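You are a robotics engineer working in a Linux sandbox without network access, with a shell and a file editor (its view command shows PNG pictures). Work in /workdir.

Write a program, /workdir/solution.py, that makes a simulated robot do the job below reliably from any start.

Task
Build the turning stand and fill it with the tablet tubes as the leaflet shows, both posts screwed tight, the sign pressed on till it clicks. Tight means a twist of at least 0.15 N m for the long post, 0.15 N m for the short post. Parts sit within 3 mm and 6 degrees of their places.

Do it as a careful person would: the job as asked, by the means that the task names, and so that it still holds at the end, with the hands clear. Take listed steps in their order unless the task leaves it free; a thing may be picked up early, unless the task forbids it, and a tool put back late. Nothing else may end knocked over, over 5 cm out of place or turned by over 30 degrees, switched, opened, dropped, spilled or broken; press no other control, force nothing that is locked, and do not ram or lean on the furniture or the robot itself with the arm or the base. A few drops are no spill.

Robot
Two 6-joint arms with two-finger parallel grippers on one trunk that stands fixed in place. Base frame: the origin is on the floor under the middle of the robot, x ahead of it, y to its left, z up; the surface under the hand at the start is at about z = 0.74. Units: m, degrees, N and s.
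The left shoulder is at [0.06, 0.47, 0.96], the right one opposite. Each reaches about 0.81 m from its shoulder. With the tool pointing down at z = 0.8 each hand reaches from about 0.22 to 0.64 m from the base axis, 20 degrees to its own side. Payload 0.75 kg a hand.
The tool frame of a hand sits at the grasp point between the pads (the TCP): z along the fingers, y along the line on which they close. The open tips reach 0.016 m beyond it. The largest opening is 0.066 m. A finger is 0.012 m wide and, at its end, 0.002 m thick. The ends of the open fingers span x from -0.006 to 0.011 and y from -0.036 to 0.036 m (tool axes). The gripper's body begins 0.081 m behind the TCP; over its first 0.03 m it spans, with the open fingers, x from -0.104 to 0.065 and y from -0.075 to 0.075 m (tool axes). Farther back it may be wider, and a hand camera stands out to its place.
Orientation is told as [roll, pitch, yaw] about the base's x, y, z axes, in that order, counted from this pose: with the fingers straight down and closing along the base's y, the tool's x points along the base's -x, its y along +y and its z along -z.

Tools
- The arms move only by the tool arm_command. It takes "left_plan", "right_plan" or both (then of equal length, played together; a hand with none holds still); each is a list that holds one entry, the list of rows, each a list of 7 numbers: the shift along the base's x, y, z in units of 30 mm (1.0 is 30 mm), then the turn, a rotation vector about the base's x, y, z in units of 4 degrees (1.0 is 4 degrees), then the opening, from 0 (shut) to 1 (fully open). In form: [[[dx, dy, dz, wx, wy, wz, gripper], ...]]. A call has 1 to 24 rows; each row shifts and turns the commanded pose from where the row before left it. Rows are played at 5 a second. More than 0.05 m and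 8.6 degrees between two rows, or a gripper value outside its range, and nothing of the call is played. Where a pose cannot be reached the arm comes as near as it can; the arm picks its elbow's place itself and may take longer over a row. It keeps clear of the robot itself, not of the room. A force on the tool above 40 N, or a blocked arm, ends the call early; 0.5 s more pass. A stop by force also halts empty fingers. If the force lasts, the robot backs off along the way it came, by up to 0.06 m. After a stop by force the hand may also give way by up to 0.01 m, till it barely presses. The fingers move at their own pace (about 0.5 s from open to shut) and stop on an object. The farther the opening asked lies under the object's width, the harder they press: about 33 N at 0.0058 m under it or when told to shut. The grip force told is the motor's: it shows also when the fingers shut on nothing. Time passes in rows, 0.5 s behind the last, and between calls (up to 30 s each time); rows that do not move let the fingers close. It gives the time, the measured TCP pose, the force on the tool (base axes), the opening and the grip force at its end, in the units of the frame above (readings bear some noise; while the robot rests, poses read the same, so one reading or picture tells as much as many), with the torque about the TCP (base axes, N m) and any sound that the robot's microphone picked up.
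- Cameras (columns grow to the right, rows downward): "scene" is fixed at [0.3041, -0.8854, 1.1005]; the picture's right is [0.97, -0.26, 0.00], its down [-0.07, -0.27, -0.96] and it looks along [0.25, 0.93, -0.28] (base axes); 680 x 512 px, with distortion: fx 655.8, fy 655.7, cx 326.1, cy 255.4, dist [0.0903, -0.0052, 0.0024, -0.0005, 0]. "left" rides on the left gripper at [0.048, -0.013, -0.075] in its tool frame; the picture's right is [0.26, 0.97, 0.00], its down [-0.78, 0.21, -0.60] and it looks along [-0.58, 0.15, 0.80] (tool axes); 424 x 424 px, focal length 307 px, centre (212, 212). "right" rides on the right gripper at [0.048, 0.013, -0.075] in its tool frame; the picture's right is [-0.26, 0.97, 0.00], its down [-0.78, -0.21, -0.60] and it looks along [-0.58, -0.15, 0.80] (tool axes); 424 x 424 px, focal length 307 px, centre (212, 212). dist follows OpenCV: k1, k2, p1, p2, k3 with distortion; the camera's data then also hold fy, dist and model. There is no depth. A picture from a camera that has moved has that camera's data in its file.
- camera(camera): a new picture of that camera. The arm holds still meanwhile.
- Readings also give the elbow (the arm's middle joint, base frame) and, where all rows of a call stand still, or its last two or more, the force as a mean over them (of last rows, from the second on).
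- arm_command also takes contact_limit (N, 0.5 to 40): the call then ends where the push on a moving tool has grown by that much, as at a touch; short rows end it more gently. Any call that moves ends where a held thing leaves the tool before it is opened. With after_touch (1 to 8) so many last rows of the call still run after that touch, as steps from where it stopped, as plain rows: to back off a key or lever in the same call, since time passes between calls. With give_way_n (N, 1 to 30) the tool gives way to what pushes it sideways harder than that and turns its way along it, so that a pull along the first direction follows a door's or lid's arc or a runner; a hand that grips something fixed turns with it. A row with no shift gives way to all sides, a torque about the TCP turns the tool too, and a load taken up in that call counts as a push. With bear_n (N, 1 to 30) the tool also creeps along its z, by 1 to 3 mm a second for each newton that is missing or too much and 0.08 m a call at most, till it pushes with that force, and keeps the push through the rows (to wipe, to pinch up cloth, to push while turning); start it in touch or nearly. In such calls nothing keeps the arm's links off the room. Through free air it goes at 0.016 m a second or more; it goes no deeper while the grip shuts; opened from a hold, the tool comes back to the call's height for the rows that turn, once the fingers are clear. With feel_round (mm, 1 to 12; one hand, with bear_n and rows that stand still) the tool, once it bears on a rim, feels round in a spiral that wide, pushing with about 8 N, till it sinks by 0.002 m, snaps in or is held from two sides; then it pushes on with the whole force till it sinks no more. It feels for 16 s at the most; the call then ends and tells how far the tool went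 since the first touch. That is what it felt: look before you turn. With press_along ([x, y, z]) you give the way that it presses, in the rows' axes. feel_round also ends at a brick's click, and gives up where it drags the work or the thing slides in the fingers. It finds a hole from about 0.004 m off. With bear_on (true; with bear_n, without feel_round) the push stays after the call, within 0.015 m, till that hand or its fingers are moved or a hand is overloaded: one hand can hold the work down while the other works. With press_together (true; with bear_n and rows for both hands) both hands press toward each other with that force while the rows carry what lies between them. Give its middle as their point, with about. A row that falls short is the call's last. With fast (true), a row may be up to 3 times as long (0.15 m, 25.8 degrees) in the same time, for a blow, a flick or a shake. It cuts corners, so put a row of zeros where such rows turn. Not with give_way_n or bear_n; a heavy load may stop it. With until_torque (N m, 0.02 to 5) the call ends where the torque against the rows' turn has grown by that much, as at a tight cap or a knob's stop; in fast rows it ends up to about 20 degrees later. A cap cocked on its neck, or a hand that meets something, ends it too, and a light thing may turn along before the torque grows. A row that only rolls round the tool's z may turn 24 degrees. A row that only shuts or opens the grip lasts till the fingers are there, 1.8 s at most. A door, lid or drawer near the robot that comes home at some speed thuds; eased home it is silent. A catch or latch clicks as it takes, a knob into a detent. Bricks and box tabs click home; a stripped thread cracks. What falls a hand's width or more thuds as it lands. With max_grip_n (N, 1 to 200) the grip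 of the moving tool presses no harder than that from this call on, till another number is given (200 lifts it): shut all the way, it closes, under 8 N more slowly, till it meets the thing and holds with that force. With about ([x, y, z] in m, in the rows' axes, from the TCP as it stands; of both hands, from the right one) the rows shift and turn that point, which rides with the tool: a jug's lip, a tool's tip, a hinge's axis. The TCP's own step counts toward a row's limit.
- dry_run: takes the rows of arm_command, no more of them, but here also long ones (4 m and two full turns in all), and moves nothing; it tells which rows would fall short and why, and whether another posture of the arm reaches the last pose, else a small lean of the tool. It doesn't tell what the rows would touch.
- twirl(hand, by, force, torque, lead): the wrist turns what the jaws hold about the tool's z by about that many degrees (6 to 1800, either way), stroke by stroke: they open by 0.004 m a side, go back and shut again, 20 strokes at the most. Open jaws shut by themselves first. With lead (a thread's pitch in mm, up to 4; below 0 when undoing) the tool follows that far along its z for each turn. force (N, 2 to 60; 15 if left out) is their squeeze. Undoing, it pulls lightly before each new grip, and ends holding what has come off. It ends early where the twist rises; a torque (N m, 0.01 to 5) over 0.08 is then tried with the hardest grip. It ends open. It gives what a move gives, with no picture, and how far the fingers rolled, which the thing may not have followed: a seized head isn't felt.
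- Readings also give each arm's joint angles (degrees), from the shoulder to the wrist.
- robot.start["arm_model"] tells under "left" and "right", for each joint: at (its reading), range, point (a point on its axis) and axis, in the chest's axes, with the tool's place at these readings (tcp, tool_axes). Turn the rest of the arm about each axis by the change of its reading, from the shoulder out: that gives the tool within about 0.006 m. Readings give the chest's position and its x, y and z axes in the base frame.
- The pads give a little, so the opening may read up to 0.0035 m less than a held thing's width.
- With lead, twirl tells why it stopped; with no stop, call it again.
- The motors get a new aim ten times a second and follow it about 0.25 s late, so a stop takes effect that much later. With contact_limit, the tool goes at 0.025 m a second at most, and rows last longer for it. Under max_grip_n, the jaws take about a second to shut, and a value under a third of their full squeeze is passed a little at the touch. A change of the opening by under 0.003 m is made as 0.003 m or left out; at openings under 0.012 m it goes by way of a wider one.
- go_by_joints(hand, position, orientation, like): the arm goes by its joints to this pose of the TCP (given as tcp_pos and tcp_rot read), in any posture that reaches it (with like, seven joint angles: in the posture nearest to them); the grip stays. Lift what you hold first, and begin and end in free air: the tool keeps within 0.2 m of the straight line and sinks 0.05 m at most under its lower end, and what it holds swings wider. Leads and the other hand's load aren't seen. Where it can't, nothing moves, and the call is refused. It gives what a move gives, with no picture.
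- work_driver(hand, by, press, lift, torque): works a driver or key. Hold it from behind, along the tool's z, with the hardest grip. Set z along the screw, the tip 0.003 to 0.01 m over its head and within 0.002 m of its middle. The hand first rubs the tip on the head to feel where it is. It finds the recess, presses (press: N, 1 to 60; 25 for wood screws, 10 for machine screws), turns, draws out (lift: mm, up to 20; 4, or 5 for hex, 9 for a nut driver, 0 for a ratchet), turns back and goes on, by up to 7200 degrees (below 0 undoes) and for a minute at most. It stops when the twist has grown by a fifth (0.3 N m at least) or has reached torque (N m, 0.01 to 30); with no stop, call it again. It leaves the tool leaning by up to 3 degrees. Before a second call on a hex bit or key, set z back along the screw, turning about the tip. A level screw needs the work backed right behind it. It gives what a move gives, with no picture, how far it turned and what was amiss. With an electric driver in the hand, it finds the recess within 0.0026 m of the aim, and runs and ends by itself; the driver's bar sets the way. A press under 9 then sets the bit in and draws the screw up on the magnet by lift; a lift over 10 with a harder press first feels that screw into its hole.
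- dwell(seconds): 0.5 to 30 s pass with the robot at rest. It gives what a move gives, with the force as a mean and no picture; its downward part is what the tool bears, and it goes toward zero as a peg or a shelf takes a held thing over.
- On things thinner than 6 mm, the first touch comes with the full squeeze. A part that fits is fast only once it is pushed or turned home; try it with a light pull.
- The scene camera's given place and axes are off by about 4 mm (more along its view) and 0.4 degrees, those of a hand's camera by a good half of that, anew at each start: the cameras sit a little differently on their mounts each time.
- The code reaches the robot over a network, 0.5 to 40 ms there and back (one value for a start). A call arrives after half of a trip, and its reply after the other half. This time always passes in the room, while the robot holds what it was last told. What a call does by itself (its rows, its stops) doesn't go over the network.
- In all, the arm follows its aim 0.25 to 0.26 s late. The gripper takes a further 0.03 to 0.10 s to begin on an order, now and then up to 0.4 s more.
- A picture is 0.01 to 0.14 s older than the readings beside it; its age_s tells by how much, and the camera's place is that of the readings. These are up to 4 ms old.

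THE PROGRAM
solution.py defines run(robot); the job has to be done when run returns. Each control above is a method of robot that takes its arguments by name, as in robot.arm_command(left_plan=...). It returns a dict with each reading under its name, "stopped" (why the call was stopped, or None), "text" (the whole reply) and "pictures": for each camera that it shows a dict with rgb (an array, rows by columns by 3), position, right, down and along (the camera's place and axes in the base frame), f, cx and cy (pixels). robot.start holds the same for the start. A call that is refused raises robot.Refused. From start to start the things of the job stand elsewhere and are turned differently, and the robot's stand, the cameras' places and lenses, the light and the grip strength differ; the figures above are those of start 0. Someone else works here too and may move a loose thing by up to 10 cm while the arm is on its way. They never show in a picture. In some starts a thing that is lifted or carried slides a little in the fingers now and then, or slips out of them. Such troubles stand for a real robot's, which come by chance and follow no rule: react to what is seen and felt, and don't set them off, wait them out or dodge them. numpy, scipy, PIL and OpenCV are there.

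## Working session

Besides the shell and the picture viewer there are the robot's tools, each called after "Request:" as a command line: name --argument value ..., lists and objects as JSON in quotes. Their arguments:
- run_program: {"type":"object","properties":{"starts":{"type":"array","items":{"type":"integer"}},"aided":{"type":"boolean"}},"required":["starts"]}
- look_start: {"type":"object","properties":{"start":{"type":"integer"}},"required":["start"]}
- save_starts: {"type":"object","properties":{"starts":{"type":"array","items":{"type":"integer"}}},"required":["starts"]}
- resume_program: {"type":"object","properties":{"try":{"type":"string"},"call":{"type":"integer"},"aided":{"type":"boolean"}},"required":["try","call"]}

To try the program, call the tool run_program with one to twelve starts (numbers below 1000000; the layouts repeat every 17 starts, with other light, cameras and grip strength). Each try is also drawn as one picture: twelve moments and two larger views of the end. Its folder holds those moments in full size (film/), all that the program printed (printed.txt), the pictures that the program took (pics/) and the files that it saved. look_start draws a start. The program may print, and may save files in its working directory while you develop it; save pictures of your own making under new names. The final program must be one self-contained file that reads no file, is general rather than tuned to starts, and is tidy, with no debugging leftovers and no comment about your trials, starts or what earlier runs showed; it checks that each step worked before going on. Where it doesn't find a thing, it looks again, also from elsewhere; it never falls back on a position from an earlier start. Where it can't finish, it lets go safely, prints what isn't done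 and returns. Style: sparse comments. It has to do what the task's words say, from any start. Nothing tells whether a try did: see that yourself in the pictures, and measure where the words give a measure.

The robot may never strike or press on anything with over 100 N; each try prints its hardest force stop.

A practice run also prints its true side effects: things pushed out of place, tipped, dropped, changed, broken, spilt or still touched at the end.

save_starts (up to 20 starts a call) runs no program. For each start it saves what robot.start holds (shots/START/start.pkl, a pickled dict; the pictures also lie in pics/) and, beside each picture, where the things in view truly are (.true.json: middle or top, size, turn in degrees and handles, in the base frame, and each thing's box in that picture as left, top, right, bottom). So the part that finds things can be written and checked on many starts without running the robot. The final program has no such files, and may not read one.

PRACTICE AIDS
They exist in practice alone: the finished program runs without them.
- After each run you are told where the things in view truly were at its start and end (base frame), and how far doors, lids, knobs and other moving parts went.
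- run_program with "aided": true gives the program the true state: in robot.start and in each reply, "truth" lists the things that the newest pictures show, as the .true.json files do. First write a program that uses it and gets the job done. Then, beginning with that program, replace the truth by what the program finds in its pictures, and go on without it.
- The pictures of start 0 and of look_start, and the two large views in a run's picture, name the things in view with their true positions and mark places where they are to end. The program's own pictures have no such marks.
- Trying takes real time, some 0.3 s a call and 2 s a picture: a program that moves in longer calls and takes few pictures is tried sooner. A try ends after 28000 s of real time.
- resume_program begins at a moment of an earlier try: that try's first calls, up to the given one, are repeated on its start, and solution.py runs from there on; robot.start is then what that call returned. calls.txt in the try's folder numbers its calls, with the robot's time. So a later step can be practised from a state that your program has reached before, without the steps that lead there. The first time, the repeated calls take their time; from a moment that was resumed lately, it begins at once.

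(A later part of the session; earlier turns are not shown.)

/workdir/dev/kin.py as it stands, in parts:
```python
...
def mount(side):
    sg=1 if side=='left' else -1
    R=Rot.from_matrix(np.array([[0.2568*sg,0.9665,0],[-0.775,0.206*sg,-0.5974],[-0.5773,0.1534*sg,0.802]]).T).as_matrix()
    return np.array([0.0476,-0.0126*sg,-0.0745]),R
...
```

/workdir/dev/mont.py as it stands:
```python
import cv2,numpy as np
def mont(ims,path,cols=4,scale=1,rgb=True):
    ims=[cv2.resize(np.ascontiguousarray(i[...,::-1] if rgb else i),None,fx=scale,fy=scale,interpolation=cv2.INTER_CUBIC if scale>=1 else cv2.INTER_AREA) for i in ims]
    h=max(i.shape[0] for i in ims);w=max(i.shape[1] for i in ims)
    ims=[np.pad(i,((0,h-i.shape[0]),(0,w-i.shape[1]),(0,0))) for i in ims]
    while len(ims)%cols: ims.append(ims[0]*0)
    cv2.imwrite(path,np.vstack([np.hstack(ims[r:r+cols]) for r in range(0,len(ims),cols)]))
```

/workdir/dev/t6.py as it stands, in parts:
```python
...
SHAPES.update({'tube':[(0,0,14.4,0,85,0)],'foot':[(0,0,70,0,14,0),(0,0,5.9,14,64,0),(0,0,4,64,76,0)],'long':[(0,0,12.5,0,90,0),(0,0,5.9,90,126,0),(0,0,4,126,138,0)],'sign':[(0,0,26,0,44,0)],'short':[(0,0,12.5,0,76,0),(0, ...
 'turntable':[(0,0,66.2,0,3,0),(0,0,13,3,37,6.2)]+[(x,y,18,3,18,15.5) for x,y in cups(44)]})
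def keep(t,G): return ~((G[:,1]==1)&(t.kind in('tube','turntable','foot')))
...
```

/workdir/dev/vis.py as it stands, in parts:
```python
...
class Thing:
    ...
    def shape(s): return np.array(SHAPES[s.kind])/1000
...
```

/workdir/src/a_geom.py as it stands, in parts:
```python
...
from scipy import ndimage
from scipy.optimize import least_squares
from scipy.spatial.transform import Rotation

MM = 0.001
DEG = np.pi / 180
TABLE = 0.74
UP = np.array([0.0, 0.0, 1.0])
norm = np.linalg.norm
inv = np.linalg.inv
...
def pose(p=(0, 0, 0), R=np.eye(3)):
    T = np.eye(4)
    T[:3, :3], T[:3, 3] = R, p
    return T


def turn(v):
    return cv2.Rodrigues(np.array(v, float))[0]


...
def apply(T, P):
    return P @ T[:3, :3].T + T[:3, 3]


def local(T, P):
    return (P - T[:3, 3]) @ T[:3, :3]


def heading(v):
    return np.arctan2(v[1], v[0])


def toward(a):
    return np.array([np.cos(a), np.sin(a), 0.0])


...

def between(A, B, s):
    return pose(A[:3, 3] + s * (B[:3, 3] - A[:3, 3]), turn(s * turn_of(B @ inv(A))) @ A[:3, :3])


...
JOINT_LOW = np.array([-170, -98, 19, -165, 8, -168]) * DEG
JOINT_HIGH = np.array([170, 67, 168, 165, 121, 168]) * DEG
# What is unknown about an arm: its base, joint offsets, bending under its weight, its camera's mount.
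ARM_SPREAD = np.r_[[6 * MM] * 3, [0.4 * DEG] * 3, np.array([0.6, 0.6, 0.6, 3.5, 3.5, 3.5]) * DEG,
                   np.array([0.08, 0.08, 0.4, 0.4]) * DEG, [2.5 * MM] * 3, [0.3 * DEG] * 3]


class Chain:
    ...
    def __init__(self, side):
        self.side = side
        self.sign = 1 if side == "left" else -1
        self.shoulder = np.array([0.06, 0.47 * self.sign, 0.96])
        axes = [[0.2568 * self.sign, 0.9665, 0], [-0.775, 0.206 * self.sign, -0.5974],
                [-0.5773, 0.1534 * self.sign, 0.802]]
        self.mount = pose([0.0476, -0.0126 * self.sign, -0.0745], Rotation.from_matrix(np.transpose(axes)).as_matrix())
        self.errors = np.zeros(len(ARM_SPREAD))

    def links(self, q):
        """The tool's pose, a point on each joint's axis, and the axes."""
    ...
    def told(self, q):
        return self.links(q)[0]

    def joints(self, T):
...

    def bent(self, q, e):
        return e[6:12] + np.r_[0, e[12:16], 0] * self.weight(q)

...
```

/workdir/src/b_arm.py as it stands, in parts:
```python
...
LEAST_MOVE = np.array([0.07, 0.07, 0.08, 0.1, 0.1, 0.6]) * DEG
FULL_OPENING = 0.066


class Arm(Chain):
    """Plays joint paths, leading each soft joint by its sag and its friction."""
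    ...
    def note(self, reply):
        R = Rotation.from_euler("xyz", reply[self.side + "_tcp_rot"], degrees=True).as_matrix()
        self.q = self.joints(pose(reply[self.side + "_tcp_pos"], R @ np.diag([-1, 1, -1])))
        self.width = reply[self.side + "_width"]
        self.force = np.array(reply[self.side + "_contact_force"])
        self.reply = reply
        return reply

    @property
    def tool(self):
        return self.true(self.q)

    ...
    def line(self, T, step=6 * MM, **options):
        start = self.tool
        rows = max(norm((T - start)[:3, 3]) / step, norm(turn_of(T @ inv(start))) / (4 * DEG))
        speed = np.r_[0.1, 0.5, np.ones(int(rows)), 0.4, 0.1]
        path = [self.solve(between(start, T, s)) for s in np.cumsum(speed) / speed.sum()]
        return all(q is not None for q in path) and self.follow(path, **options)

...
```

View /workdir/v/a.png

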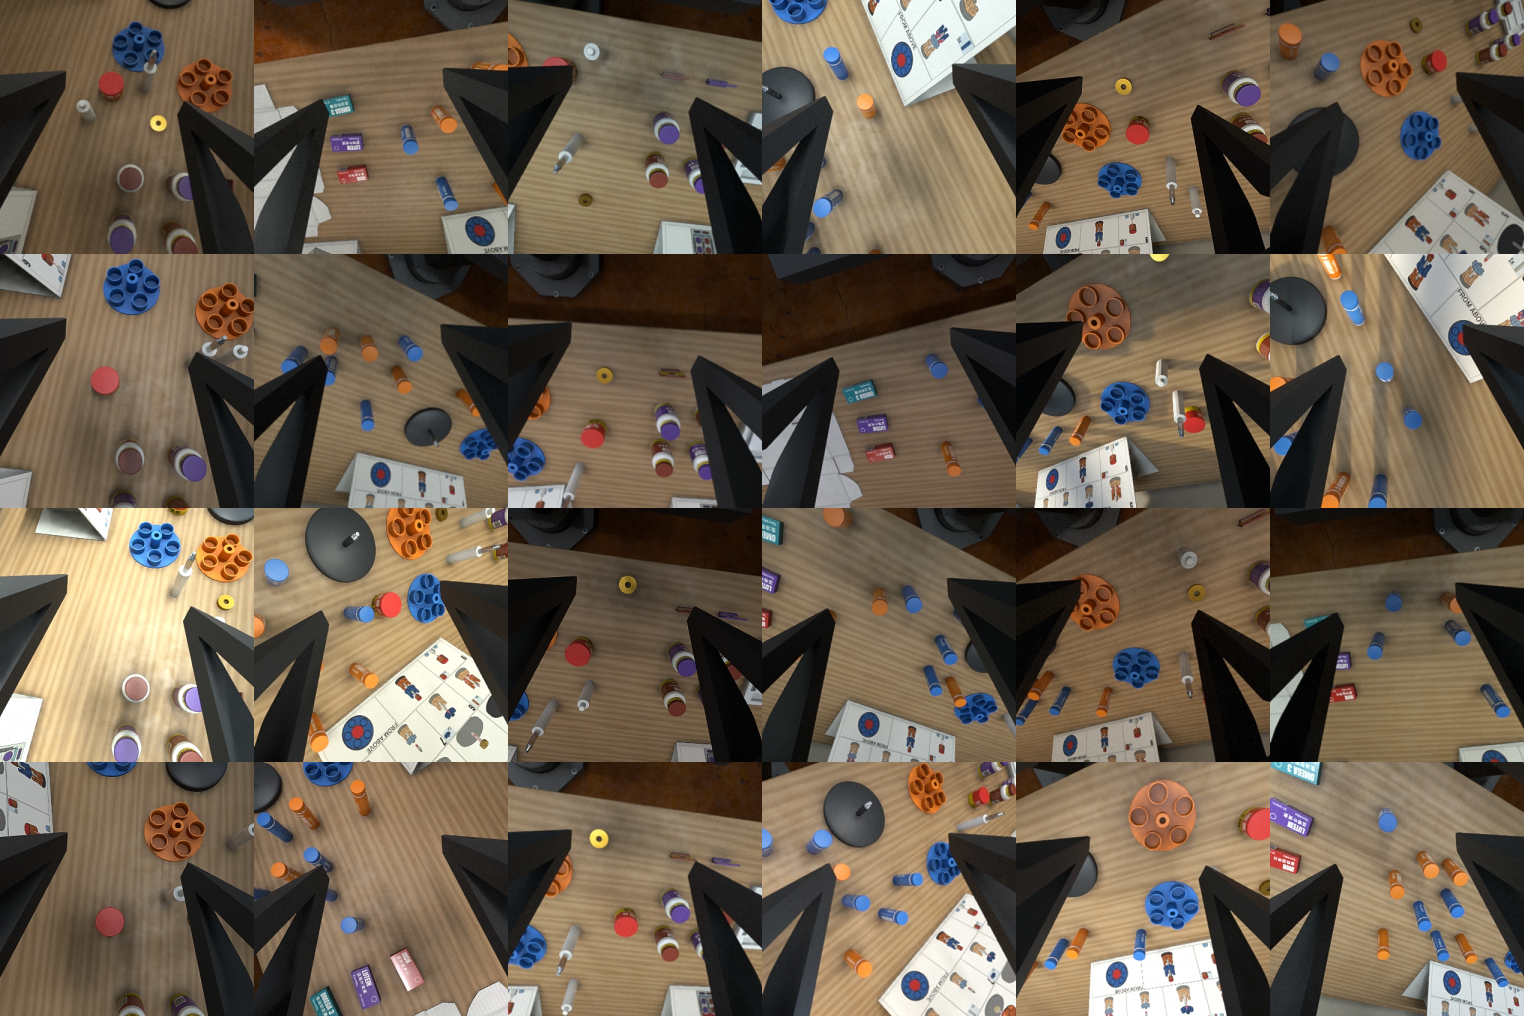

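```bash
cd /workdir && python3 - <<'EOF'
s=open('src/a_geom.py').read()
s=s.replace("""# What is unknown about an arm: its base, joint offsets, bending under its weight, its camera's mount.
ARM_SPREAD = np.r_[[6 * MM] * 3, [0.4 * DEG] * 3, np.array([0.6, 0.6, 0.6, 3.5, 3.5, 3.5]) * DEG,
                   np.array([0.08, 0.08, 0.4, 0.4]) * DEG, [2.5 * MM] * 3, [0.3 * DEG] * 3]
""","""# Unknowns of an arm: base, joint offsets, bending under its weight, camera mount, and play that changes as it moves.
ARM_SPREAD = np.r_[[5 * MM] * 3, [0.4 * DEG] * 3, np.array([0.5, 0.5, 0.5, 3, 3, 3]) * DEG,
                   np.array([0.03, 0.03, 0.25, 0.25]) * DEG, [2.5 * MM] * 3, [0.25 * DEG] * 3, [0.12 * DEG] * 6]
PLAY = np.arange(22, 28)
""")
s=s.replace("self.errors = np.zeros(len(ARM_SPREAD))","self.errors = np.r_[np.zeros(12), np.array([0.03, 0.02, 0.35, 0.25]) * DEG, np.zeros(12)]")
s=s.replace("return e[6:12] + np.r_[0, e[12:16], 0] * self.weight(q)","return e[6:12] + np.r_[0, e[12:16], 0] * self.weight(q) + e[PLAY]")
s=s[:s.index("    def bent(")]+'''    def bent(self, q):
        return self.errors[6:12] + np.r_[0, self.errors[12:16], 0] * self.weight(q) + self.errors[PLAY]

    def base(self):
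        return pose(self.shoulder + self.errors[:3], turn(self.errors[3:6])) @ pose(-self.shoulder)

    def true(self, q):
        return self.base() @ self.told(q + self.bent(q))

    def lens(self):
        return pose(self.mount[:3, 3] + self.errors[16:19], turn(self.errors[19:22]) @ self.mount[:3, :3])

    def twists(self, q, camera=False):
        """How the tool or its camera moves with each unknown: velocity at the origin and rotation."""
        T, P, A = self.links(q + self.bent(q))
        eye, R = np.eye(3), T[:3, :3].T * camera
        joint = np.c_[np.cross(P, A), A]
        return np.vstack([np.c_[eye, 0 * eye], np.c_[np.cross(self.shoulder, eye), eye], joint,
                          (joint * self.weight(q)[:, None])[1:5], np.c_[R, 0 * R],
                          np.c_[np.cross((T @ self.mount)[:3, 3], R), R], joint]).T

    def solve(self, T):
        """The joint readings at which the tool truly is at T, or None."""
        straight = self.joints(inv(self.base()) @ T)
        q = straight - self.bent(straight - self.errors[6:12])
        return q if np.all((q > JOINT_LOW) & (q < JOINT_HIGH)) else None
'''
s=s.replace("from scipy.optimize import least_squares\n","")
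s=s.replace('''def between(A''','''def nudge(twist):
    return pose(twist[:3], turn(twist[3:]))


def carry_twist(T):
    R = T[:3, :3]
    return np.block([[R, np.cross(T[:3, 3], R.T).T], [0 * R, R]])


def between(A''')
open('src/a_geom.py','w').write(s)
EOF
cat > src/c_view.py <<'EOF'


# ---------------------------------------------------------------- the parts

CUP_RING = 45 * MM
CUPS = [CUP_RING * toward(a) for a in np.arange(5) * 72 * DEG]
# Upright cylinders in mm: x, y, radius, bottom, top, bore.
SHAPES = {
    "foot": [(0, 0, 70, 0, 17, 0), (0, 0, 6, 17, 65, 0), (0, 0, 4, 65, 76.5, 0)],
    "bearing": [(0, 0, 18, 0, 10, 6.3)],
    "turntable": [(0, 0, 66, 0, 3, 0), (0, 0, 13, 3, 37, 6.3)] + [(x / MM, y / MM, 17.7, 3, 21, 15.6) for x, y, _ in CUPS],
    "long post": [(0, 0, 12.5, 0, 90, 0), (0, 0, 6, 90, 127, 0), (0, 0, 4, 127, 138.5, 0)],
    "short post": [(0, 0, 12.5, 0, 75, 0), (0, 0, 6, 75, 88.5, 0)],
    "sign": [(0, 0, 26, 0, 44, 0)],
    "tube": [(0, 0, 14.5, 0, 85, 0)],
}


class Thing:
    def __init__(self, kind, colour):
        self.kind, self.colour = kind, colour
        self.name = f"{colour} {kind}"
        self.shape = np.array(SHAPES[kind]) * MM
        self.radius, self.height = self.shape[0, 2], self.shape[:, 4].max()
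        self.parent, self.offset = None, None

    @property
    def known(self):
        return self.offset is not None

    @property
    def frame(self):
        return self.offset if self.parent is None else self.parent.frame @ self.offset

    @property
    def at(self):
        return self.frame[:3, 3]

    def hides(self, eye, P, grow):
        """Which points it hides from the eye, all in its own frame."""
        x, y, r, z0, z1, bore = self.shape.T[:, :, None]
        length = norm(P - eye, axis=1)
        dx, dy, dz = (P - eye).T / length + 1e-9
        flat = dx * dx + dy * dy
        mid = ((x - eye[0]) * dx + (y - eye[1]) * dy) / flat
        miss = (x - eye[0]) ** 2 + (y - eye[1]) ** 2 - mid * mid * flat
        outer, inner = (np.sqrt(np.maximum(a * a - miss, 0) / flat) for a in (r + grow, (bore > 0) * (bore - grow)))
        a, b = (z0 - grow - eye[2]) / dz, (z1 + grow - eye[2]) / dz
        near = np.maximum(np.maximum(mid - outer, np.minimum(a, b)), 0)
        far = np.minimum(np.minimum(mid + outer, np.maximum(a, b)), length)
        return ((far > near) & ((near < mid - inner) | (far > mid + inner))).any(0)

    def outline(self, eye, gap):
        """Points on its visible edges with their tangents and outward directions, all in its own frame."""
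        parts = []
        for x, y, r, z0, z1, bore in self.shape:
            rims = [(r, z1, 1)] + [(bore, z1, -1)] * int(bore > 0)
            rims += [(r, z0, 1)] * int(z0 == 0 and self.kind not in ("foot", "turntable"))
            for radius, z, out in rims:
                count = int(np.clip(2 * np.pi * radius / (gap * norm(eye - [x, y, z])), 10, 80))
                ring = circle(count)
                parts.append(np.c_[radius * ring + [x, y, z], np.cross(UP, ring), out * ring])
            away = np.hypot(eye[0] - x, eye[1] - y)
            if away > 1.1 * r:
                count = int(np.clip((z1 - z0) * away / (gap * norm(eye - [x, y, (z0 + z1) / 2]) ** 2), 1, 30))
                for side in (1, -1):
                    out = toward(heading(eye - [x, y, 0]) + side * np.arccos(r / away))
                    parts.append([[x + r * out[0], y + r * out[1], z0 + (z1 - z0) * (i + 0.5) / count, *UP, *out]
                                  for i in range(count)])
        parts = np.vstack(parts)
        return np.split(parts[~self.hides(eye, parts[:, :3], -0.2 * MM)], 3, axis=1)


def circle(count):
    a = np.arange(count) * 2 * np.pi / count
    return np.c_[np.cos(a), np.sin(a), 0 * a]


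# ---------------------------------------------------------------- pictures

FOCAL, CENTRE, SIZE = 307.0, 211.5, 424
OPPONENT = np.float32([[0.33, 0.34, 0.33], [1.2, -1.2, 0], [0.5, 0.5, -1]])


def sample(image, uv):
    flat = uv.reshape(-1, 2).astype(np.float32)
    grid = np.pad(flat, ((0, 256 - len(flat) % 256), (0, 0))).reshape(-1, 256, 2)
    values = cv2.remap(image, grid, None, cv2.INTER_LINEAR)
    return values.reshape(-1, *image.shape[2:])[:len(flat)].reshape(uv.shape[:-1] + image.shape[2:])


def blur(image, sigma):
    return cv2.GaussianBlur(image, (0, 0), sigma)


def doubled(n):
    return np.stack([n[..., 0] ** 2 - n[..., 1] ** 2, 2 * n[..., 0] * n[..., 1]], -1)


class View:
    """A hand camera's picture."""

    def __init__(self, arm, rgb):
        self.arm, self.q, self.width, self.rgb = arm, arm.q, arm.width, np.asarray(rgb)
        smooth = blur(self.rgb.astype(np.float32), 0.7)
        self.chroma = np.log((smooth[..., ::2] + 6) / (smooth[..., 1:2] + 6))
        self.light = smooth.mean(2)
        self.contrast = smooth @ OPPONENT.T / (blur(self.light, 8)[..., None] + 15)
        gy, gx = np.gradient(self.contrast, axis=(0, 1))
        xx, xy, yy = (gx * gx).sum(2), (gx * gy).sum(2), (gy * gy).sum(2)
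        self.grain = np.dstack([xx - yy, 2 * xy]) / (xx + yy + 0.04 ** 2)[..., None]
        self.place()

    def place(self):
        lens = self.arm.lens()
        self.frame = self.arm.true(self.q) @ lens
        self.eye = self.frame[:3, 3]
        fingers = np.zeros((SIZE, SIZE), np.uint8)
        for side in (1, -1):
            corners = local(lens, np.array([(x, side * (self.width / 2 + y), z) for z, *xs, thick in FINGER
                                            for x in xs for y in (0, thick)]))
            uv = corners[:, :2] / np.maximum(corners[:, 2:], 2 * MM) * FOCAL + CENTRE
            cv2.fillConvexPoly(fingers, cv2.convexHull(uv.astype(np.int32)), 1)
        self.open = np.pad(1 - cv2.dilate(fingers, np.ones((11, 11)))[3:-3, 3:-3], 3).astype(np.float32)

    def project(self, P):
        c = local(self.frame, P)
        return np.clip(c[..., :2] / np.maximum(c[..., 2:], 1e-6), -5, 5) * FOCAL + CENTRE

    def rays(self, uv):
        d = np.c_[(uv - CENTRE) / FOCAL, np.ones(len(uv))] @ self.frame[:3, :3].T
        return d / norm(d, axis=1, keepdims=True)

    def sees(self, P, others=()):
        seen = sample(self.open, self.project(P)) > 0.5
        for other in others:
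            T = other.frame
            middle = apply(T, other.height / 2 * UP) - self.eye
            near = seen & (norm(np.cross(P - self.eye, middle), axis=1)
                           < (other.radius + other.height / 2) * norm(P - self.eye, axis=1))
            if near.any():
                seen[near] = ~other.hides(local(T, self.eye), local(T, P[near]), 1.5 * MM)
        return seen

    def outline(self, thing, T, others=(), gap=3.5):
        """The thing's visible edge points, their pixels and outward normals."""
        P, along, out = thing.outline(local(T, self.eye), gap / FOCAL)
        seen = self.sees(apply(T, P), others)
        uv, ahead, beyond = (self.project(apply(T, (P + 1e-4 * d)[seen])) for d in (0, along, out))
        n = (ahead - uv) @ [[0, 1], [-1, 0]]
        n *= np.sign((n * (beyond - uv)).sum(1, keepdims=True)) / (norm(n, axis=1, keepdims=True) + 1e-12)
        return P[seen], uv, n

    def flow(self, T, P):
        """Pixel motion of a thing's points for each part of a twist in its own frame."""
        W = apply(T, P)
        slope = np.stack([self.project(W + 1e-6 * e) - self.project(W) for e in T[:3, :3].T], -1) / 1e-6
        return np.concatenate([slope, np.cross(P[:, None], slope)], -1)

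    def edges(self, uv, n, reach):
        """Distance along each normal to the best edge near by, and how well that edge runs along the outline."""
        s = np.arange(-reach - 2, reach + 2.1, 0.5)
        line = uv[:, None] + s[:, None] * n[:, None]
        profile = sum(sample(self.contrast, line + k * (n @ [[0, 1], [-1, 0]])[:, None]) for k in (-1.2, 0, 1.2))
        g = norm(profile[:, 3:] - profile[:, :-3], axis=2)
        s = (s[3:] + s[:-3]) / 2
        score = (g[:, 1:-1] >= g[:, :-2]) * (g[:, 1:-1] > g[:, 2:]) * np.sqrt(g[:, 1:-1]) * np.exp(-(s[1:-1] / reach) ** 2 / 2)
        i, k = score.argmax(1) + 1, np.arange(len(uv))
        a, b, c = g[k, i - 1], g[k, i], g[k, i + 1]
        offset = s[i] + 0.25 * np.clip((a - c) / np.minimum(a - 2 * b + c, -1e-6), -1, 1)
        sure = (sample(self.grain, uv + offset[:, None] * n) * doubled(n)).sum(1)
        return offset, np.clip(sure, 0, 1) * (score.max(1) > 0)
EOF
python3 - <<'EOF'
s=open('/workdir/src/b_arm.py').read()
s=s.replace("FULL_OPENING = 0.066\n","FULL_OPENING = 0.066\n# Sections of a finger along the tool: z, x from, x to, thickness.\nFINGER = [(0.017, -0.003, 0.009, 0.002), (-0.05, -0.028, 0.031, 0.024), (-0.062, -0.028, 0.031, 0.026)]\n").replace("def tool(self)","def frame(self)").replace("self.tool","self.frame")
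open('/workdir/src/b_arm.py','w').write(s)
EOF
cat > /workdir/src/d_world.py <<'EOF'


# ---------------------------------------------------------------- what is known of arms and parts

def spread(flat, up=0.0, tilt=0.0, spin=0.0):
    return np.array([flat * MM, flat * MM, up * MM, tilt * DEG, tilt * DEG, spin * DEG])


class Tracker:
    """One Kalman filter over the errors of both arms and the poses of all parts."""

    def __init__(self, arms, things):
        self.arms, self.things = arms, things
        size = 0
        for node in arms + things:
            node.slots = size + np.arange(len(ARM_SPREAD) if node in arms else 6)
            size += len(node.slots)
        self.cov = np.diag(np.r_[ARM_SPREAD, ARM_SPREAD, np.zeros(6 * len(things))] ** 2)
        self.last_q = {arm: arm.q for arm in arms}

    def others(self, *but):
        return [t for t in self.things if t.known and t not in but]

    def put(self, thing, parent, offset, unsure):
        thing.parent, thing.offset = parent, offset
        self.cov[thing.slots], self.cov[:, thing.slots] = 0, 0
        self.loosen(thing, unsure)

    def loosen(self, thing, unsure):
        self.cov[thing.slots, thing.slots] += (unsure * [1, 1, 1, 1, 1, thing.kind == "turntable"]) ** 2

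    def drift(self, arm, q):
        kept = 0.97 * np.exp(-norm(q - self.last_q[arm]) / 0.8)
        self.last_q[arm] = q
        slots = arm.slots[PLAY]
        arm.errors[PLAY] *= kept
        self.cov[slots] *= kept
        self.cov[:, slots] *= kept
        self.cov[slots, slots] += (1 - kept ** 2) * ARM_SPREAD[PLAY] ** 2

    def twists(self, node):
        J = np.zeros((6, len(self.cov)))
        if isinstance(node, View):
            J[:, node.arm.slots] = node.arm.twists(node.q, camera=True)
        elif isinstance(node, Thing):
            J += self.twists(node.parent)
            J[:, node.slots] = carry_twist(node.frame)
        elif node is not None:
            J[:, node.slots] = node.twists(node.q)
        return J

    def correct(self, change):
        for arm in self.arms:
            arm.errors += change[arm.slots]
        for thing in self.others():
            thing.offset = thing.offset @ nudge(change[thing.slots])

    def calibrate(self, views):
        """Finds the arms' errors from features seen in two pictures. Returns where these features lie."""
        sift, matcher = cv2.SIFT_create(600, contrastThreshold=0.012), cv2.BFMatcher()
        found = []
        for view in views:
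            grey = view.rgb.astype(np.float32) @ np.float32([0.2, 0.4, 0.4])
            grey = np.clip(110 * grey / (blur(grey, 25) + 8), 0, 255).astype(np.uint8)
            keys, marks = sift.detectAndCompute(grey, cv2.erode(view.open, np.ones((15, 15))).astype(np.uint8))
            if len(keys) > 10:
                found.append((view, np.array([k.pt for k in keys]) - 0.25, marks))
        pairs = []
        for (a, uv_a, marks_a), (b, uv_b, marks_b) in itertools.combinations(found, 2):
            good = [(m.queryIdx, m.trainIdx) for m, n in matcher.knnMatch(marks_a, marks_b, k=2) if m.distance < 0.72 * n.distance]
            if len(good) > 3 and norm(a.eye - b.eye) > 0.05:
                i, j = np.transpose(good)
                pairs.append((a, b, uv_a[i], uv_b[j]))
        slots = np.concatenate([arm.slots for arm in self.arms])
        prior, total = inv(self.cov[np.ix_(slots, slots)]), np.zeros(len(slots))
        for scale in (30, 20, 14, 10, 7, 5, 3, 2, 1.5, 1.5, 1.5):
            info, pull, points = prior.copy(), -prior @ total, [np.zeros((0, 3))]
            twists = {view: self.twists(view)[:, slots] for view in views}
            for a, b, uv_a, uv_b in pairs:
                ray_a, ray_b, across = a.rays(uv_a), b.rays(uv_b), b.eye - a.eye
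                n = np.cross(ray_a, ray_b)
                sine = norm(n, axis=1) + 1e-9
                n /= sine[:, None]
                P = a.eye + ray_a * ((np.cross(across, ray_b) * n).sum(1) / sine)[:, None]
                gap = n @ across
                plausible = (sine > 0.1) & (P[:, 2] > TABLE - 0.02 - 6 * MM * scale) & (P[:, 2] < TABLE + 0.28)
                weight = plausible / (1 + (gap / (scale * MM)) ** 2) ** 2
                points.append(P[weight > 0.5])
                weight /= (max(scale / 3, 1.5) * MM) ** 2 * (1 + weight.sum() / 15)
                J = np.c_[n, np.cross(P, n)] @ (twists[b] - twists[a])
                info += J.T @ (J * weight[:, None])
                pull -= J.T @ (weight * gap)
            step = np.linalg.solve(info, pull)
            total += step
            self.correct(np.r_[step, np.zeros(len(self.cov) - len(step))])
            for view in views:
                view.place()
        self.cov[np.ix_(slots, slots)] = inv(prior + (info - prior) / 10)
        return np.vstack(points)
EOF
cat > /workdir/dev/off.py <<'EOF'
import pickle,sys,glob,time,os
sys.path.insert(0,'/workdir/dev')
from mont import mont
for _f in sorted(glob.glob('/workdir/src/*.py')): exec(compile(open(_f).read(),_f,'exec'))
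np.set_printoptions(precision=2,suppress=True,linewidth=200,floatmode='fixed',sign=' ')
def show(x): return 'base %s rot %s off %s comp %s mnt %s %s'%(x[:3]*1e3,x[3:6]/DEG,x[6:12]/DEG,x[12:16]/DEG,x[16:19]*1e3,x[19:22]/DEG)
class Fake:
    def __init__(s,r): s.start=r
COL={'foot':'black','bearing':'brass','long post':'white','short post':'white','sign':'red'}
def true_things(T):
    out=[]
    for t in T:
        k=[k for k in SHAPES if k in t['name']]
        if k: out.append((k[0],COL.get(k[0],t['name'].split()[0]),np.array([*t['centre'][:2],t['foot_top_z'][0]]),t['yaw']))
    return out
def load(st):
    L=pickle.load(open(glob.glob(f'/workdir/runs/01[78]_start{st}/log.pkl')[0],'rb'))
    arms={s:Arm(Fake(L[0]['r']),s) for s in('left','right')}; views=[]; T={}
    for e in L:
        a=arms[e['side']]; a.note(e['r']); views.append(View(a,e['pic']['rgb']))
        for t in e['truth']: T[(t['name'],tuple(t.get('centre',())))]=t
    return list(arms.values()),views,true_things(T.values())
def draw(v,things,scale=2):
    im=cv2.resize(v.rgb,None,fx=scale,fy=scale,interpolation=cv2.INTER_CUBIC)
    K=[t for t in things if t.known]
    for t in K:
        for u in v.outline(t,t.frame,[o for o in K if o is not t],3)[1]:
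            cv2.circle(im,tuple(np.rint((u+.5)*scale-.5).astype(int)),0 if scale<3 else 1,(0,255,0),-1)
    return im
EOF
cat > /workdir/dev/u1.py <<'EOF'
from off import *
for st in range(17,29):
    t0=time.time(); arms,views,T=load(st); w=Tracker(arms,[]); P=w.calibrate(views)
    low=P[abs(P[:,2]-TABLE)<.015]
    print(st,len(T),len(P),len(low),'%.1f'%((np.median(low[:,2])-TABLE)/MM),'%.1fs'%(time.time()-t0))
    for a in arms: print('  ',show(a.errors))
print(show(np.sqrt(np.diag(w.cov))))
EOF
cd /workdir/dev && OMP_NUM_THREADS=1 python3 u1.py
```

```text
17 16 513 74 12.6 2.0s
   base [ 2.35 -0.30  0.33] rot [-0.15 -0.20  0.15] off [ 0.23 -0.10  0.25 -2.08 -1.16 -1.31] comp [ 0.01  0.02  0.29  0.28] mnt [ 0.64  1.20 -0.83] [ 0.09  0.02 -0.02]
   base [-2.35  0.30 -0.33] rot [ 0.11  0.20  0.10] off [ 0.15 -0.10 -0.10 -1.70 -1.10  1.04] comp [ 0.01  0.02  0.26  0.26] mnt [-0.88 -1.46 -0.19] [ 0.01  0.08  0.02]
18 16 586 79 8.6 1.7s
   base [ 2.46 -0.58  0.11] rot [-0.09 -0.14  0.15] off [ 0.23 -0.05  0.22 -0.29  1.09 -0.14] comp [ 0.01  0.02  0.24  0.28] mnt [-1.62  0.12 -0.31] [-0.05 -0.18  0.00]
   base [-2.46  0.58 -0.11] rot [ 0.08  0.14  0.11] off [ 0.18 -0.21 -0.10 -0.23 -1.26 -1.59] comp [ 0.01  0.02  0.24  0.11] mnt [-3.94 -1.09  2.60] [ 0.24  0.07 -0.01]
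19 16 424 134 6.0 1.7s
   base [-2.82 -0.60 -0.35] rot [-0.24  0.04 -0.01] off [-0.01 -0.04  0.25  0.45 -0.24  0.94] comp [ 0.01  0.02  0.38  0.32] mnt [ 3.80  1.37 -1.86] [-0.02  0.25 -0.01]
   base [ 2.82  0.60  0.35] rot [ 0.28 -0.04 -0.29] off [-0.45  0.10  0.13  2.23  0.88 -1.48] comp [ 0.02  0.02  0.23  0.28] mnt [ 1.30  0.27 -1.58] [-0.07  0.21 -0.01]
20 16 489 61 8.7 1.6s
   base [-2.82 -0.54 -0.58] rot [-0.13  0.05 -0.10] off [-0.15 -0.20 -0.20  1.43  0.01  0.54] comp [ 0.04  0.02  0.13  0.23] mnt [-3.58 -1.72  3.36] [-0.05  0.02  0.03]
   base [ 2.82  0.54  0.58] rot [ 0.19 -0.05 -0.20] off [-0.31 -0.13 -0.21  1.70  1.46 -1.54] comp [ 0.03  0.02  0.21  0.25] mnt [-0.33  0.53  0.09] [ 0.08  0.10 -0.02]
21 16 441 134 12.4 1.6s
   base [-1.31 -1.07 -1.40] rot [-0.07  0.11 -0.13] off [-0.21 -0.10 -0.13  0.44  0.01  4.53] comp [ 0.02  0.02  0.21  0.15] mnt [-2.97  1.14  3.24] [ 0.17  0.08  0.03]
   base [ 1.31  1.07  1.40] rot [ 0.22 -0.11 -0.01] off [-0.01  0.11  0.33 -1.08  0.93  6.70] comp [ 0.02  0.03  0.16  0.30] mnt [ 1.50 -1.64 -0.68] [-0.16  0.13  0.06]
22 16 551 149 8.0 1.7s
   base [ 1.01 -2.62  0.63] rot [-0.16 -0.06 -0.24] off [-0.37  0.06  0.31  0.38 -1.26  1.51] comp [ 0.01  0.02  0.25  0.14] mnt [-1.61 -0.19  1.98] [ 0.17  0.05  0.02]
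   base [-1.01  2.62 -0.63] rot [ 0.09  0.06  0.34] off [ 0.54  0.08  0.35 -5.27  0.58 -0.87] comp [ 0.02  0.03  0.17  0.23] mnt [-0.45 -2.18  0.88] [-0.11  0.10  0.01]
23 16 524 114 8.9 1.9s
   base [ 0.81  0.98 -0.65] rot [ 0.04  0.06  0.06] off [ 0.10 -0.24 -0.25 -3.78 -3.23 -0.88] comp [ 0.01  0.02  0.30  0.23] mnt [-1.71  0.08  1.16] [-0.01  0.00 -0.00]
   base [-0.81 -0.98  0.65] rot [ 0.03 -0.06  0.02] off [ 0.04 -0.07  0.24 -3.45 -0.55 -4.09] comp [ 0.01  0.03  0.27  0.22] mnt [ 1.13 -0.04 -0.18] [-0.15  0.02 -0.03]
24 16 509 191 5.3 1.8s
   base [ 2.01 -1.31  0.51] rot [-0.09  0.15 -0.13] off [-0.20  0.07 -0.03  0.89  1.55  0.57] comp [ 0.01  0.02  0.32  0.32] mnt [-0.93 -0.14 -2.55] [-0.16  0.08  0.01]
   base [-2.01  1.31 -0.51] rot [ 0.04 -0.15  0.34] off [ 0.53 -0.02  0.13 -2.67  0.33  0.32] comp [ 0.04  0.02  0.23  0.35] mnt [-0.54  0.22 -0.30] [ 0.13 -0.05 -0.00]
25 16 507 141 10.6 1.7s
   base [-3.02 -1.37 -0.26] rot [ 0.03  0.05 -0.24] off [-0.37  0.02 -0.20  1.72 -0.74  1.79] comp [ 0.02  0.02  0.32  0.27] mnt [ 0.24  1.20 -1.09] [-0.01  0.12  0.00]
   base [ 3.02  1.37  0.26] rot [ 0.00 -0.05 -0.08] off [-0.12  0.16  0.04 -0.05  1.19 -1.64] comp [ 0.03  0.02  0.11  0.30] mnt [ 1.27  0.16 -0.85] [-0.12  0.44 -0.01]
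26 16 406 124 1.8 1.7s
   base [-3.01 -2.30 -1.09] rot [ 0.03  0.09 -0.23] off [-0.36 -0.17  0.17  3.97  2.78  3.59] comp [ 0.01  0.02  0.34  0.30] mnt [-0.78  0.12  0.70] [-0.13 -0.17  0.03]
   base [ 3.01  2.30  1.09] rot [ 0.09 -0.09 -0.08] off [-0.13 -0.07  0.07  1.95  2.26  0.49] comp [ 0.02  0.02  0.19  0.29] mnt [ 1.46 -1.19  0.47] [ 0.12 -0.03  0.02]
27 16 534 43 8.4 1.9s
   base [-4.61  0.49 -1.76] rot [-0.01  0.05 -0.31] off [-0.49 -0.36 -0.46  3.45 -0.70 -0.44] comp [ 0.03  0.01  0.34  0.21] mnt [-1.71  1.47  1.83] [-0.00  0.07 -0.01]
   base [ 4.61 -0.49  1.76] rot [ 0.20 -0.05 -0.17] off [-0.27 -0.24 -0.05  2.48 -0.21  0.37] comp [ 0.01  0.02  0.35  0.28] mnt [ 0.23 -0.36 -0.76] [-0.25  0.12  0.01]
28 16 435 72 6.6 2.3s
   base [ 1.18 -0.74  0.62] rot [-0.01  0.16 -0.12] off [-0.19 -0.11 -0.12  2.06  2.56 -2.77] comp [ 0.02  0.02  0.30  0.32] mnt [ 1.58 -1.78 -1.72] [ 0.16  0.10 -0.01]
   base [-1.18  0.74 -0.62] rot [-0.05 -0.16  0.25] off [ 0.39 -0.20  0.23 -1.49  1.31 -1.41] comp [ 0.00  0.02  0.27  0.29] mnt [ 0.02  0.44  0.55] [-0.06  0.09 -0.01]
base [ 4.45  4.46  4.56] rot [ 0.35  0.37  0.35] off [ 0.39  0.42  0.31  0.16  0.28  0.38] comp [ 0.02  0.03  0.22  0.24] mnt [ 1.42  1.51  1.79] [ 0.17  0.16  0.25]
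```

```bash
cd /workdir && ls && ls src dev runs && cat build.sh && cat src/a_geom.py
```

```text
__pycache__
build.sh
dev
pics
runs
shots
solution.py
src
start0
tr.py
v
dev:
X0.pkl
X1.pkl
__pycache__
ba.py
fit0.pkl
fit3.pkl
fit9.pkl
kin.py
lay.py
mont.py
off.py
p0.py
p1.py
p2.py
t1.py
t2.py
t3.py
t4.py
t5.py
t6.py
t7.py
t8.py
u1.py
vis.py

runs:
002_start6
003_start0
004_start0
004_start3
004_start9
005_start3
006_start3
006_start9
007_start9
008_start9
009_start9
010_start9
011_start9
012_start9
013_start9
014_start9
015_start9
016_start9
017_start17
017_start18
017_start19
017_start20
017_start21
017_start22
017_start23
017_start24
017_start25
017_start26
017_start27
017_start28

src:
a_geom.py
b_arm.py
c_view.py
d_world.py
#!/bin/bash
# usage: build.sh file...   (concatenates into solution.py)
cd /workdir; cat "$@" > solution.py; python3 -m py_compile solution.py
"""Builds the turning stand for tablet tubes and fills it."""
import itertools

import cv2
import numpy as np
from scipy import ndimage
from scipy.spatial.transform import Rotation

MM = 0.001
DEG = np.pi / 180
TABLE = 0.74
UP = np.array([0.0, 0.0, 1.0])
norm = np.linalg.norm
inv = np.linalg.inv


# ---------------------------------------------------------------- geometry

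def pose(p=(0, 0, 0), R=np.eye(3)):
    T = np.eye(4)
    T[:3, :3], T[:3, 3] = R, p
    return T


def turn(v):
    return cv2.Rodrigues(np.array(v, float))[0]


def turn_of(R):
    return Rotation.from_matrix(R[:3, :3]).as_rotvec()


def ry(a):
    c, s = np.cos(a), np.sin(a)
    return np.array([[c, 0, s], [0, 1, 0], [-s, 0, c]])


def rz(a):
    c, s = np.cos(a), np.sin(a)
    return np.array([[c, -s, 0], [s, c, 0], [0, 0, 1]])


def shifted(T, d):
    return pose(T[:3, 3] + d, T[:3, :3])


def apply(T, P):
    return P @ T[:3, :3].T + T[:3, 3]


def local(T, P):
    return (P - T[:3, 3]) @ T[:3, :3]


def heading(v):
    return np.arctan2(v[1], v[0])


def toward(a):
    return np.array([np.cos(a), np.sin(a), 0.0])


def wrap(a, period=2 * np.pi):
    return (a + period / 2) % period - period / 2


def swing(a, b):
    """The smallest rotation that takes the direction a to b."""
    axis = np.cross(a, b)
    return turn(axis / (norm(axis) + 1e-12) * np.arctan2(norm(axis), a @ b))


def nudge(twist):
    return pose(twist[:3], turn(twist[3:]))


def carry_twist(T):
    R = T[:3, :3]
    return np.block([[R, np.cross(T[:3, 3], R.T).T], [0 * R, R]])


def between(A, B, s):
    return pose(A[:3, 3] + s * (B[:3, 3] - A[:3, 3]), turn(s * turn_of(B @ inv(A))) @ A[:3, :3])


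# ---------------------------------------------------------------- kinematics

UPPER_ARM = np.array([0.05955, 0.0, 0.3])
FOREARM = 0.3
HAND = 0.1998
JOINT_LOW = np.array([-170, -98, 19, -165, 8, -168]) * DEG
JOINT_HIGH = np.array([170, 67, 168, 165, 121, 168]) * DEG
# Unknowns of an arm: base, joint offsets, bending under its weight, camera mount, and play that changes as it moves.
ARM_SPREAD = np.r_[[5 * MM] * 3, [0.4 * DEG] * 3, np.array([0.5, 0.5, 0.5, 3, 3, 3]) * DEG,
                   np.array([0.03, 0.03, 0.25, 0.25]) * DEG, [2.5 * MM] * 3, [0.25 * DEG] * 3, [0.12 * DEG] * 6]
PLAY = np.arange(22, 28)


class Chain:
    """One arm's geometry: as its motors tell it, and as it truly stands."""

    def __init__(self, side):
        self.side = side
        self.sign = 1 if side == "left" else -1
        self.shoulder = np.array([0.06, 0.47 * self.sign, 0.96])
        axes = [[0.2568 * self.sign, 0.9665, 0], [-0.775, 0.206 * self.sign, -0.5974],
                [-0.5773, 0.1534 * self.sign, 0.802]]
        self.mount = pose([0.0476, -0.0126 * self.sign, -0.0745], Rotation.from_matrix(np.transpose(axes)).as_matrix())
        self.errors = np.r_[np.zeros(12), np.array([0.03, 0.02, 0.35, 0.25]) * DEG, np.zeros(12)]

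    def links(self, q):
        """The tool's pose, a point on each joint's axis, and the axes."""
        waist = rz(q[0])
        fore = waist @ ry(q[1] + q[2])
        rolled = fore @ rz(q[3])
        R = rolled @ ry(q[4]) @ rz(q[5])
        elbow = self.shoulder + waist @ ry(q[1]) @ UPPER_ARM
        wrist = elbow + FOREARM * fore[:, 2]
        return (pose(wrist + HAND * R[:, 2], R), np.array([self.shoulder, self.shoulder, elbow, wrist, wrist, wrist]),
                np.array([UP, waist[:, 1], waist[:, 1], fore[:, 2], rolled[:, 1], R[:, 2]]))

    def told(self, q):
        return self.links(q)[0]

    def joints(self, T):
        w = T[:3, 3] - HAND * T[:3, 2] - self.shoulder
        upper, crook = norm(UPPER_ARM), np.arctan2(UPPER_ARM[0], UPPER_ARM[2])
        c = np.clip((w @ w - upper ** 2 - FOREARM ** 2) / (2 * upper * FOREARM), -1, 1)
        bend = np.arccos(c)
        lift = np.arctan2(norm(w[:2]), w[2]) - np.arctan2(FOREARM * np.sin(bend), upper + FOREARM * c)
        M = (rz(heading(w)) @ ry(lift + bend)).T @ T[:3, :3]
        return np.array([heading(w), lift - crook, bend + crook, np.arctan2(M[1, 2], M[0, 2]),
                         np.arccos(np.clip(M[2, 2], -1, 1)), np.arctan2(M[2, 1], -M[2, 0])])

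    def weight(self, q):
        """The torque of the arm's weight on each joint."""
        T, P, A = self.links(q)
        centres = np.array([(P[1] + 2 * P[2]) / 3, 0.65 * P[2] + 0.35 * P[3], 0.16 * P[2] + 0.84 * P[3],
                            P[3] + T[:3, :3] @ [-0.012, 0, 0.085]])
        borne = np.array([0.8, 0.8, 0.32, 0.9]) * (np.array([1, 2, 3, 5]) >= np.arange(6)[:, None])
        lever = borne @ centres - borne.sum(1)[:, None] * P
        return 9.81 * (A[:, 1] * lever[:, 0] - A[:, 0] * lever[:, 1])

    def bent(self, q):
        return self.errors[6:12] + np.r_[0, self.errors[12:16], 0] * self.weight(q) + self.errors[PLAY]

    def base(self):
        return pose(self.shoulder + self.errors[:3], turn(self.errors[3:6])) @ pose(-self.shoulder)

    def true(self, q):
        return self.base() @ self.told(q + self.bent(q))

    def lens(self):
        return pose(self.mount[:3, 3] + self.errors[16:19], turn(self.errors[19:22]) @ self.mount[:3, :3])

    def twists(self, q, camera=False):
        """How the tool or its camera moves with each unknown: velocity at the origin and rotation."""
        T, P, A = self.links(q + self.bent(q))
        eye, R = np.eye(3), T[:3, :3].T * camera
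        joint = np.c_[np.cross(P, A), A]
        return np.vstack([np.c_[eye, 0 * eye], np.c_[np.cross(self.shoulder, eye), eye], joint,
                          (joint * self.weight(q)[:, None])[1:5], np.c_[R, 0 * R],
                          np.c_[np.cross((T @ self.mount)[:3, 3], R), R], joint]).T

    def solve(self, T):
        """The joint readings at which the tool truly is at T, or None."""
        straight = self.joints(inv(self.base()) @ T)
        q = straight - self.bent(straight - self.errors[6:12])
        return q if np.all((q > JOINT_LOW) & (q < JOINT_HIGH)) else None
```

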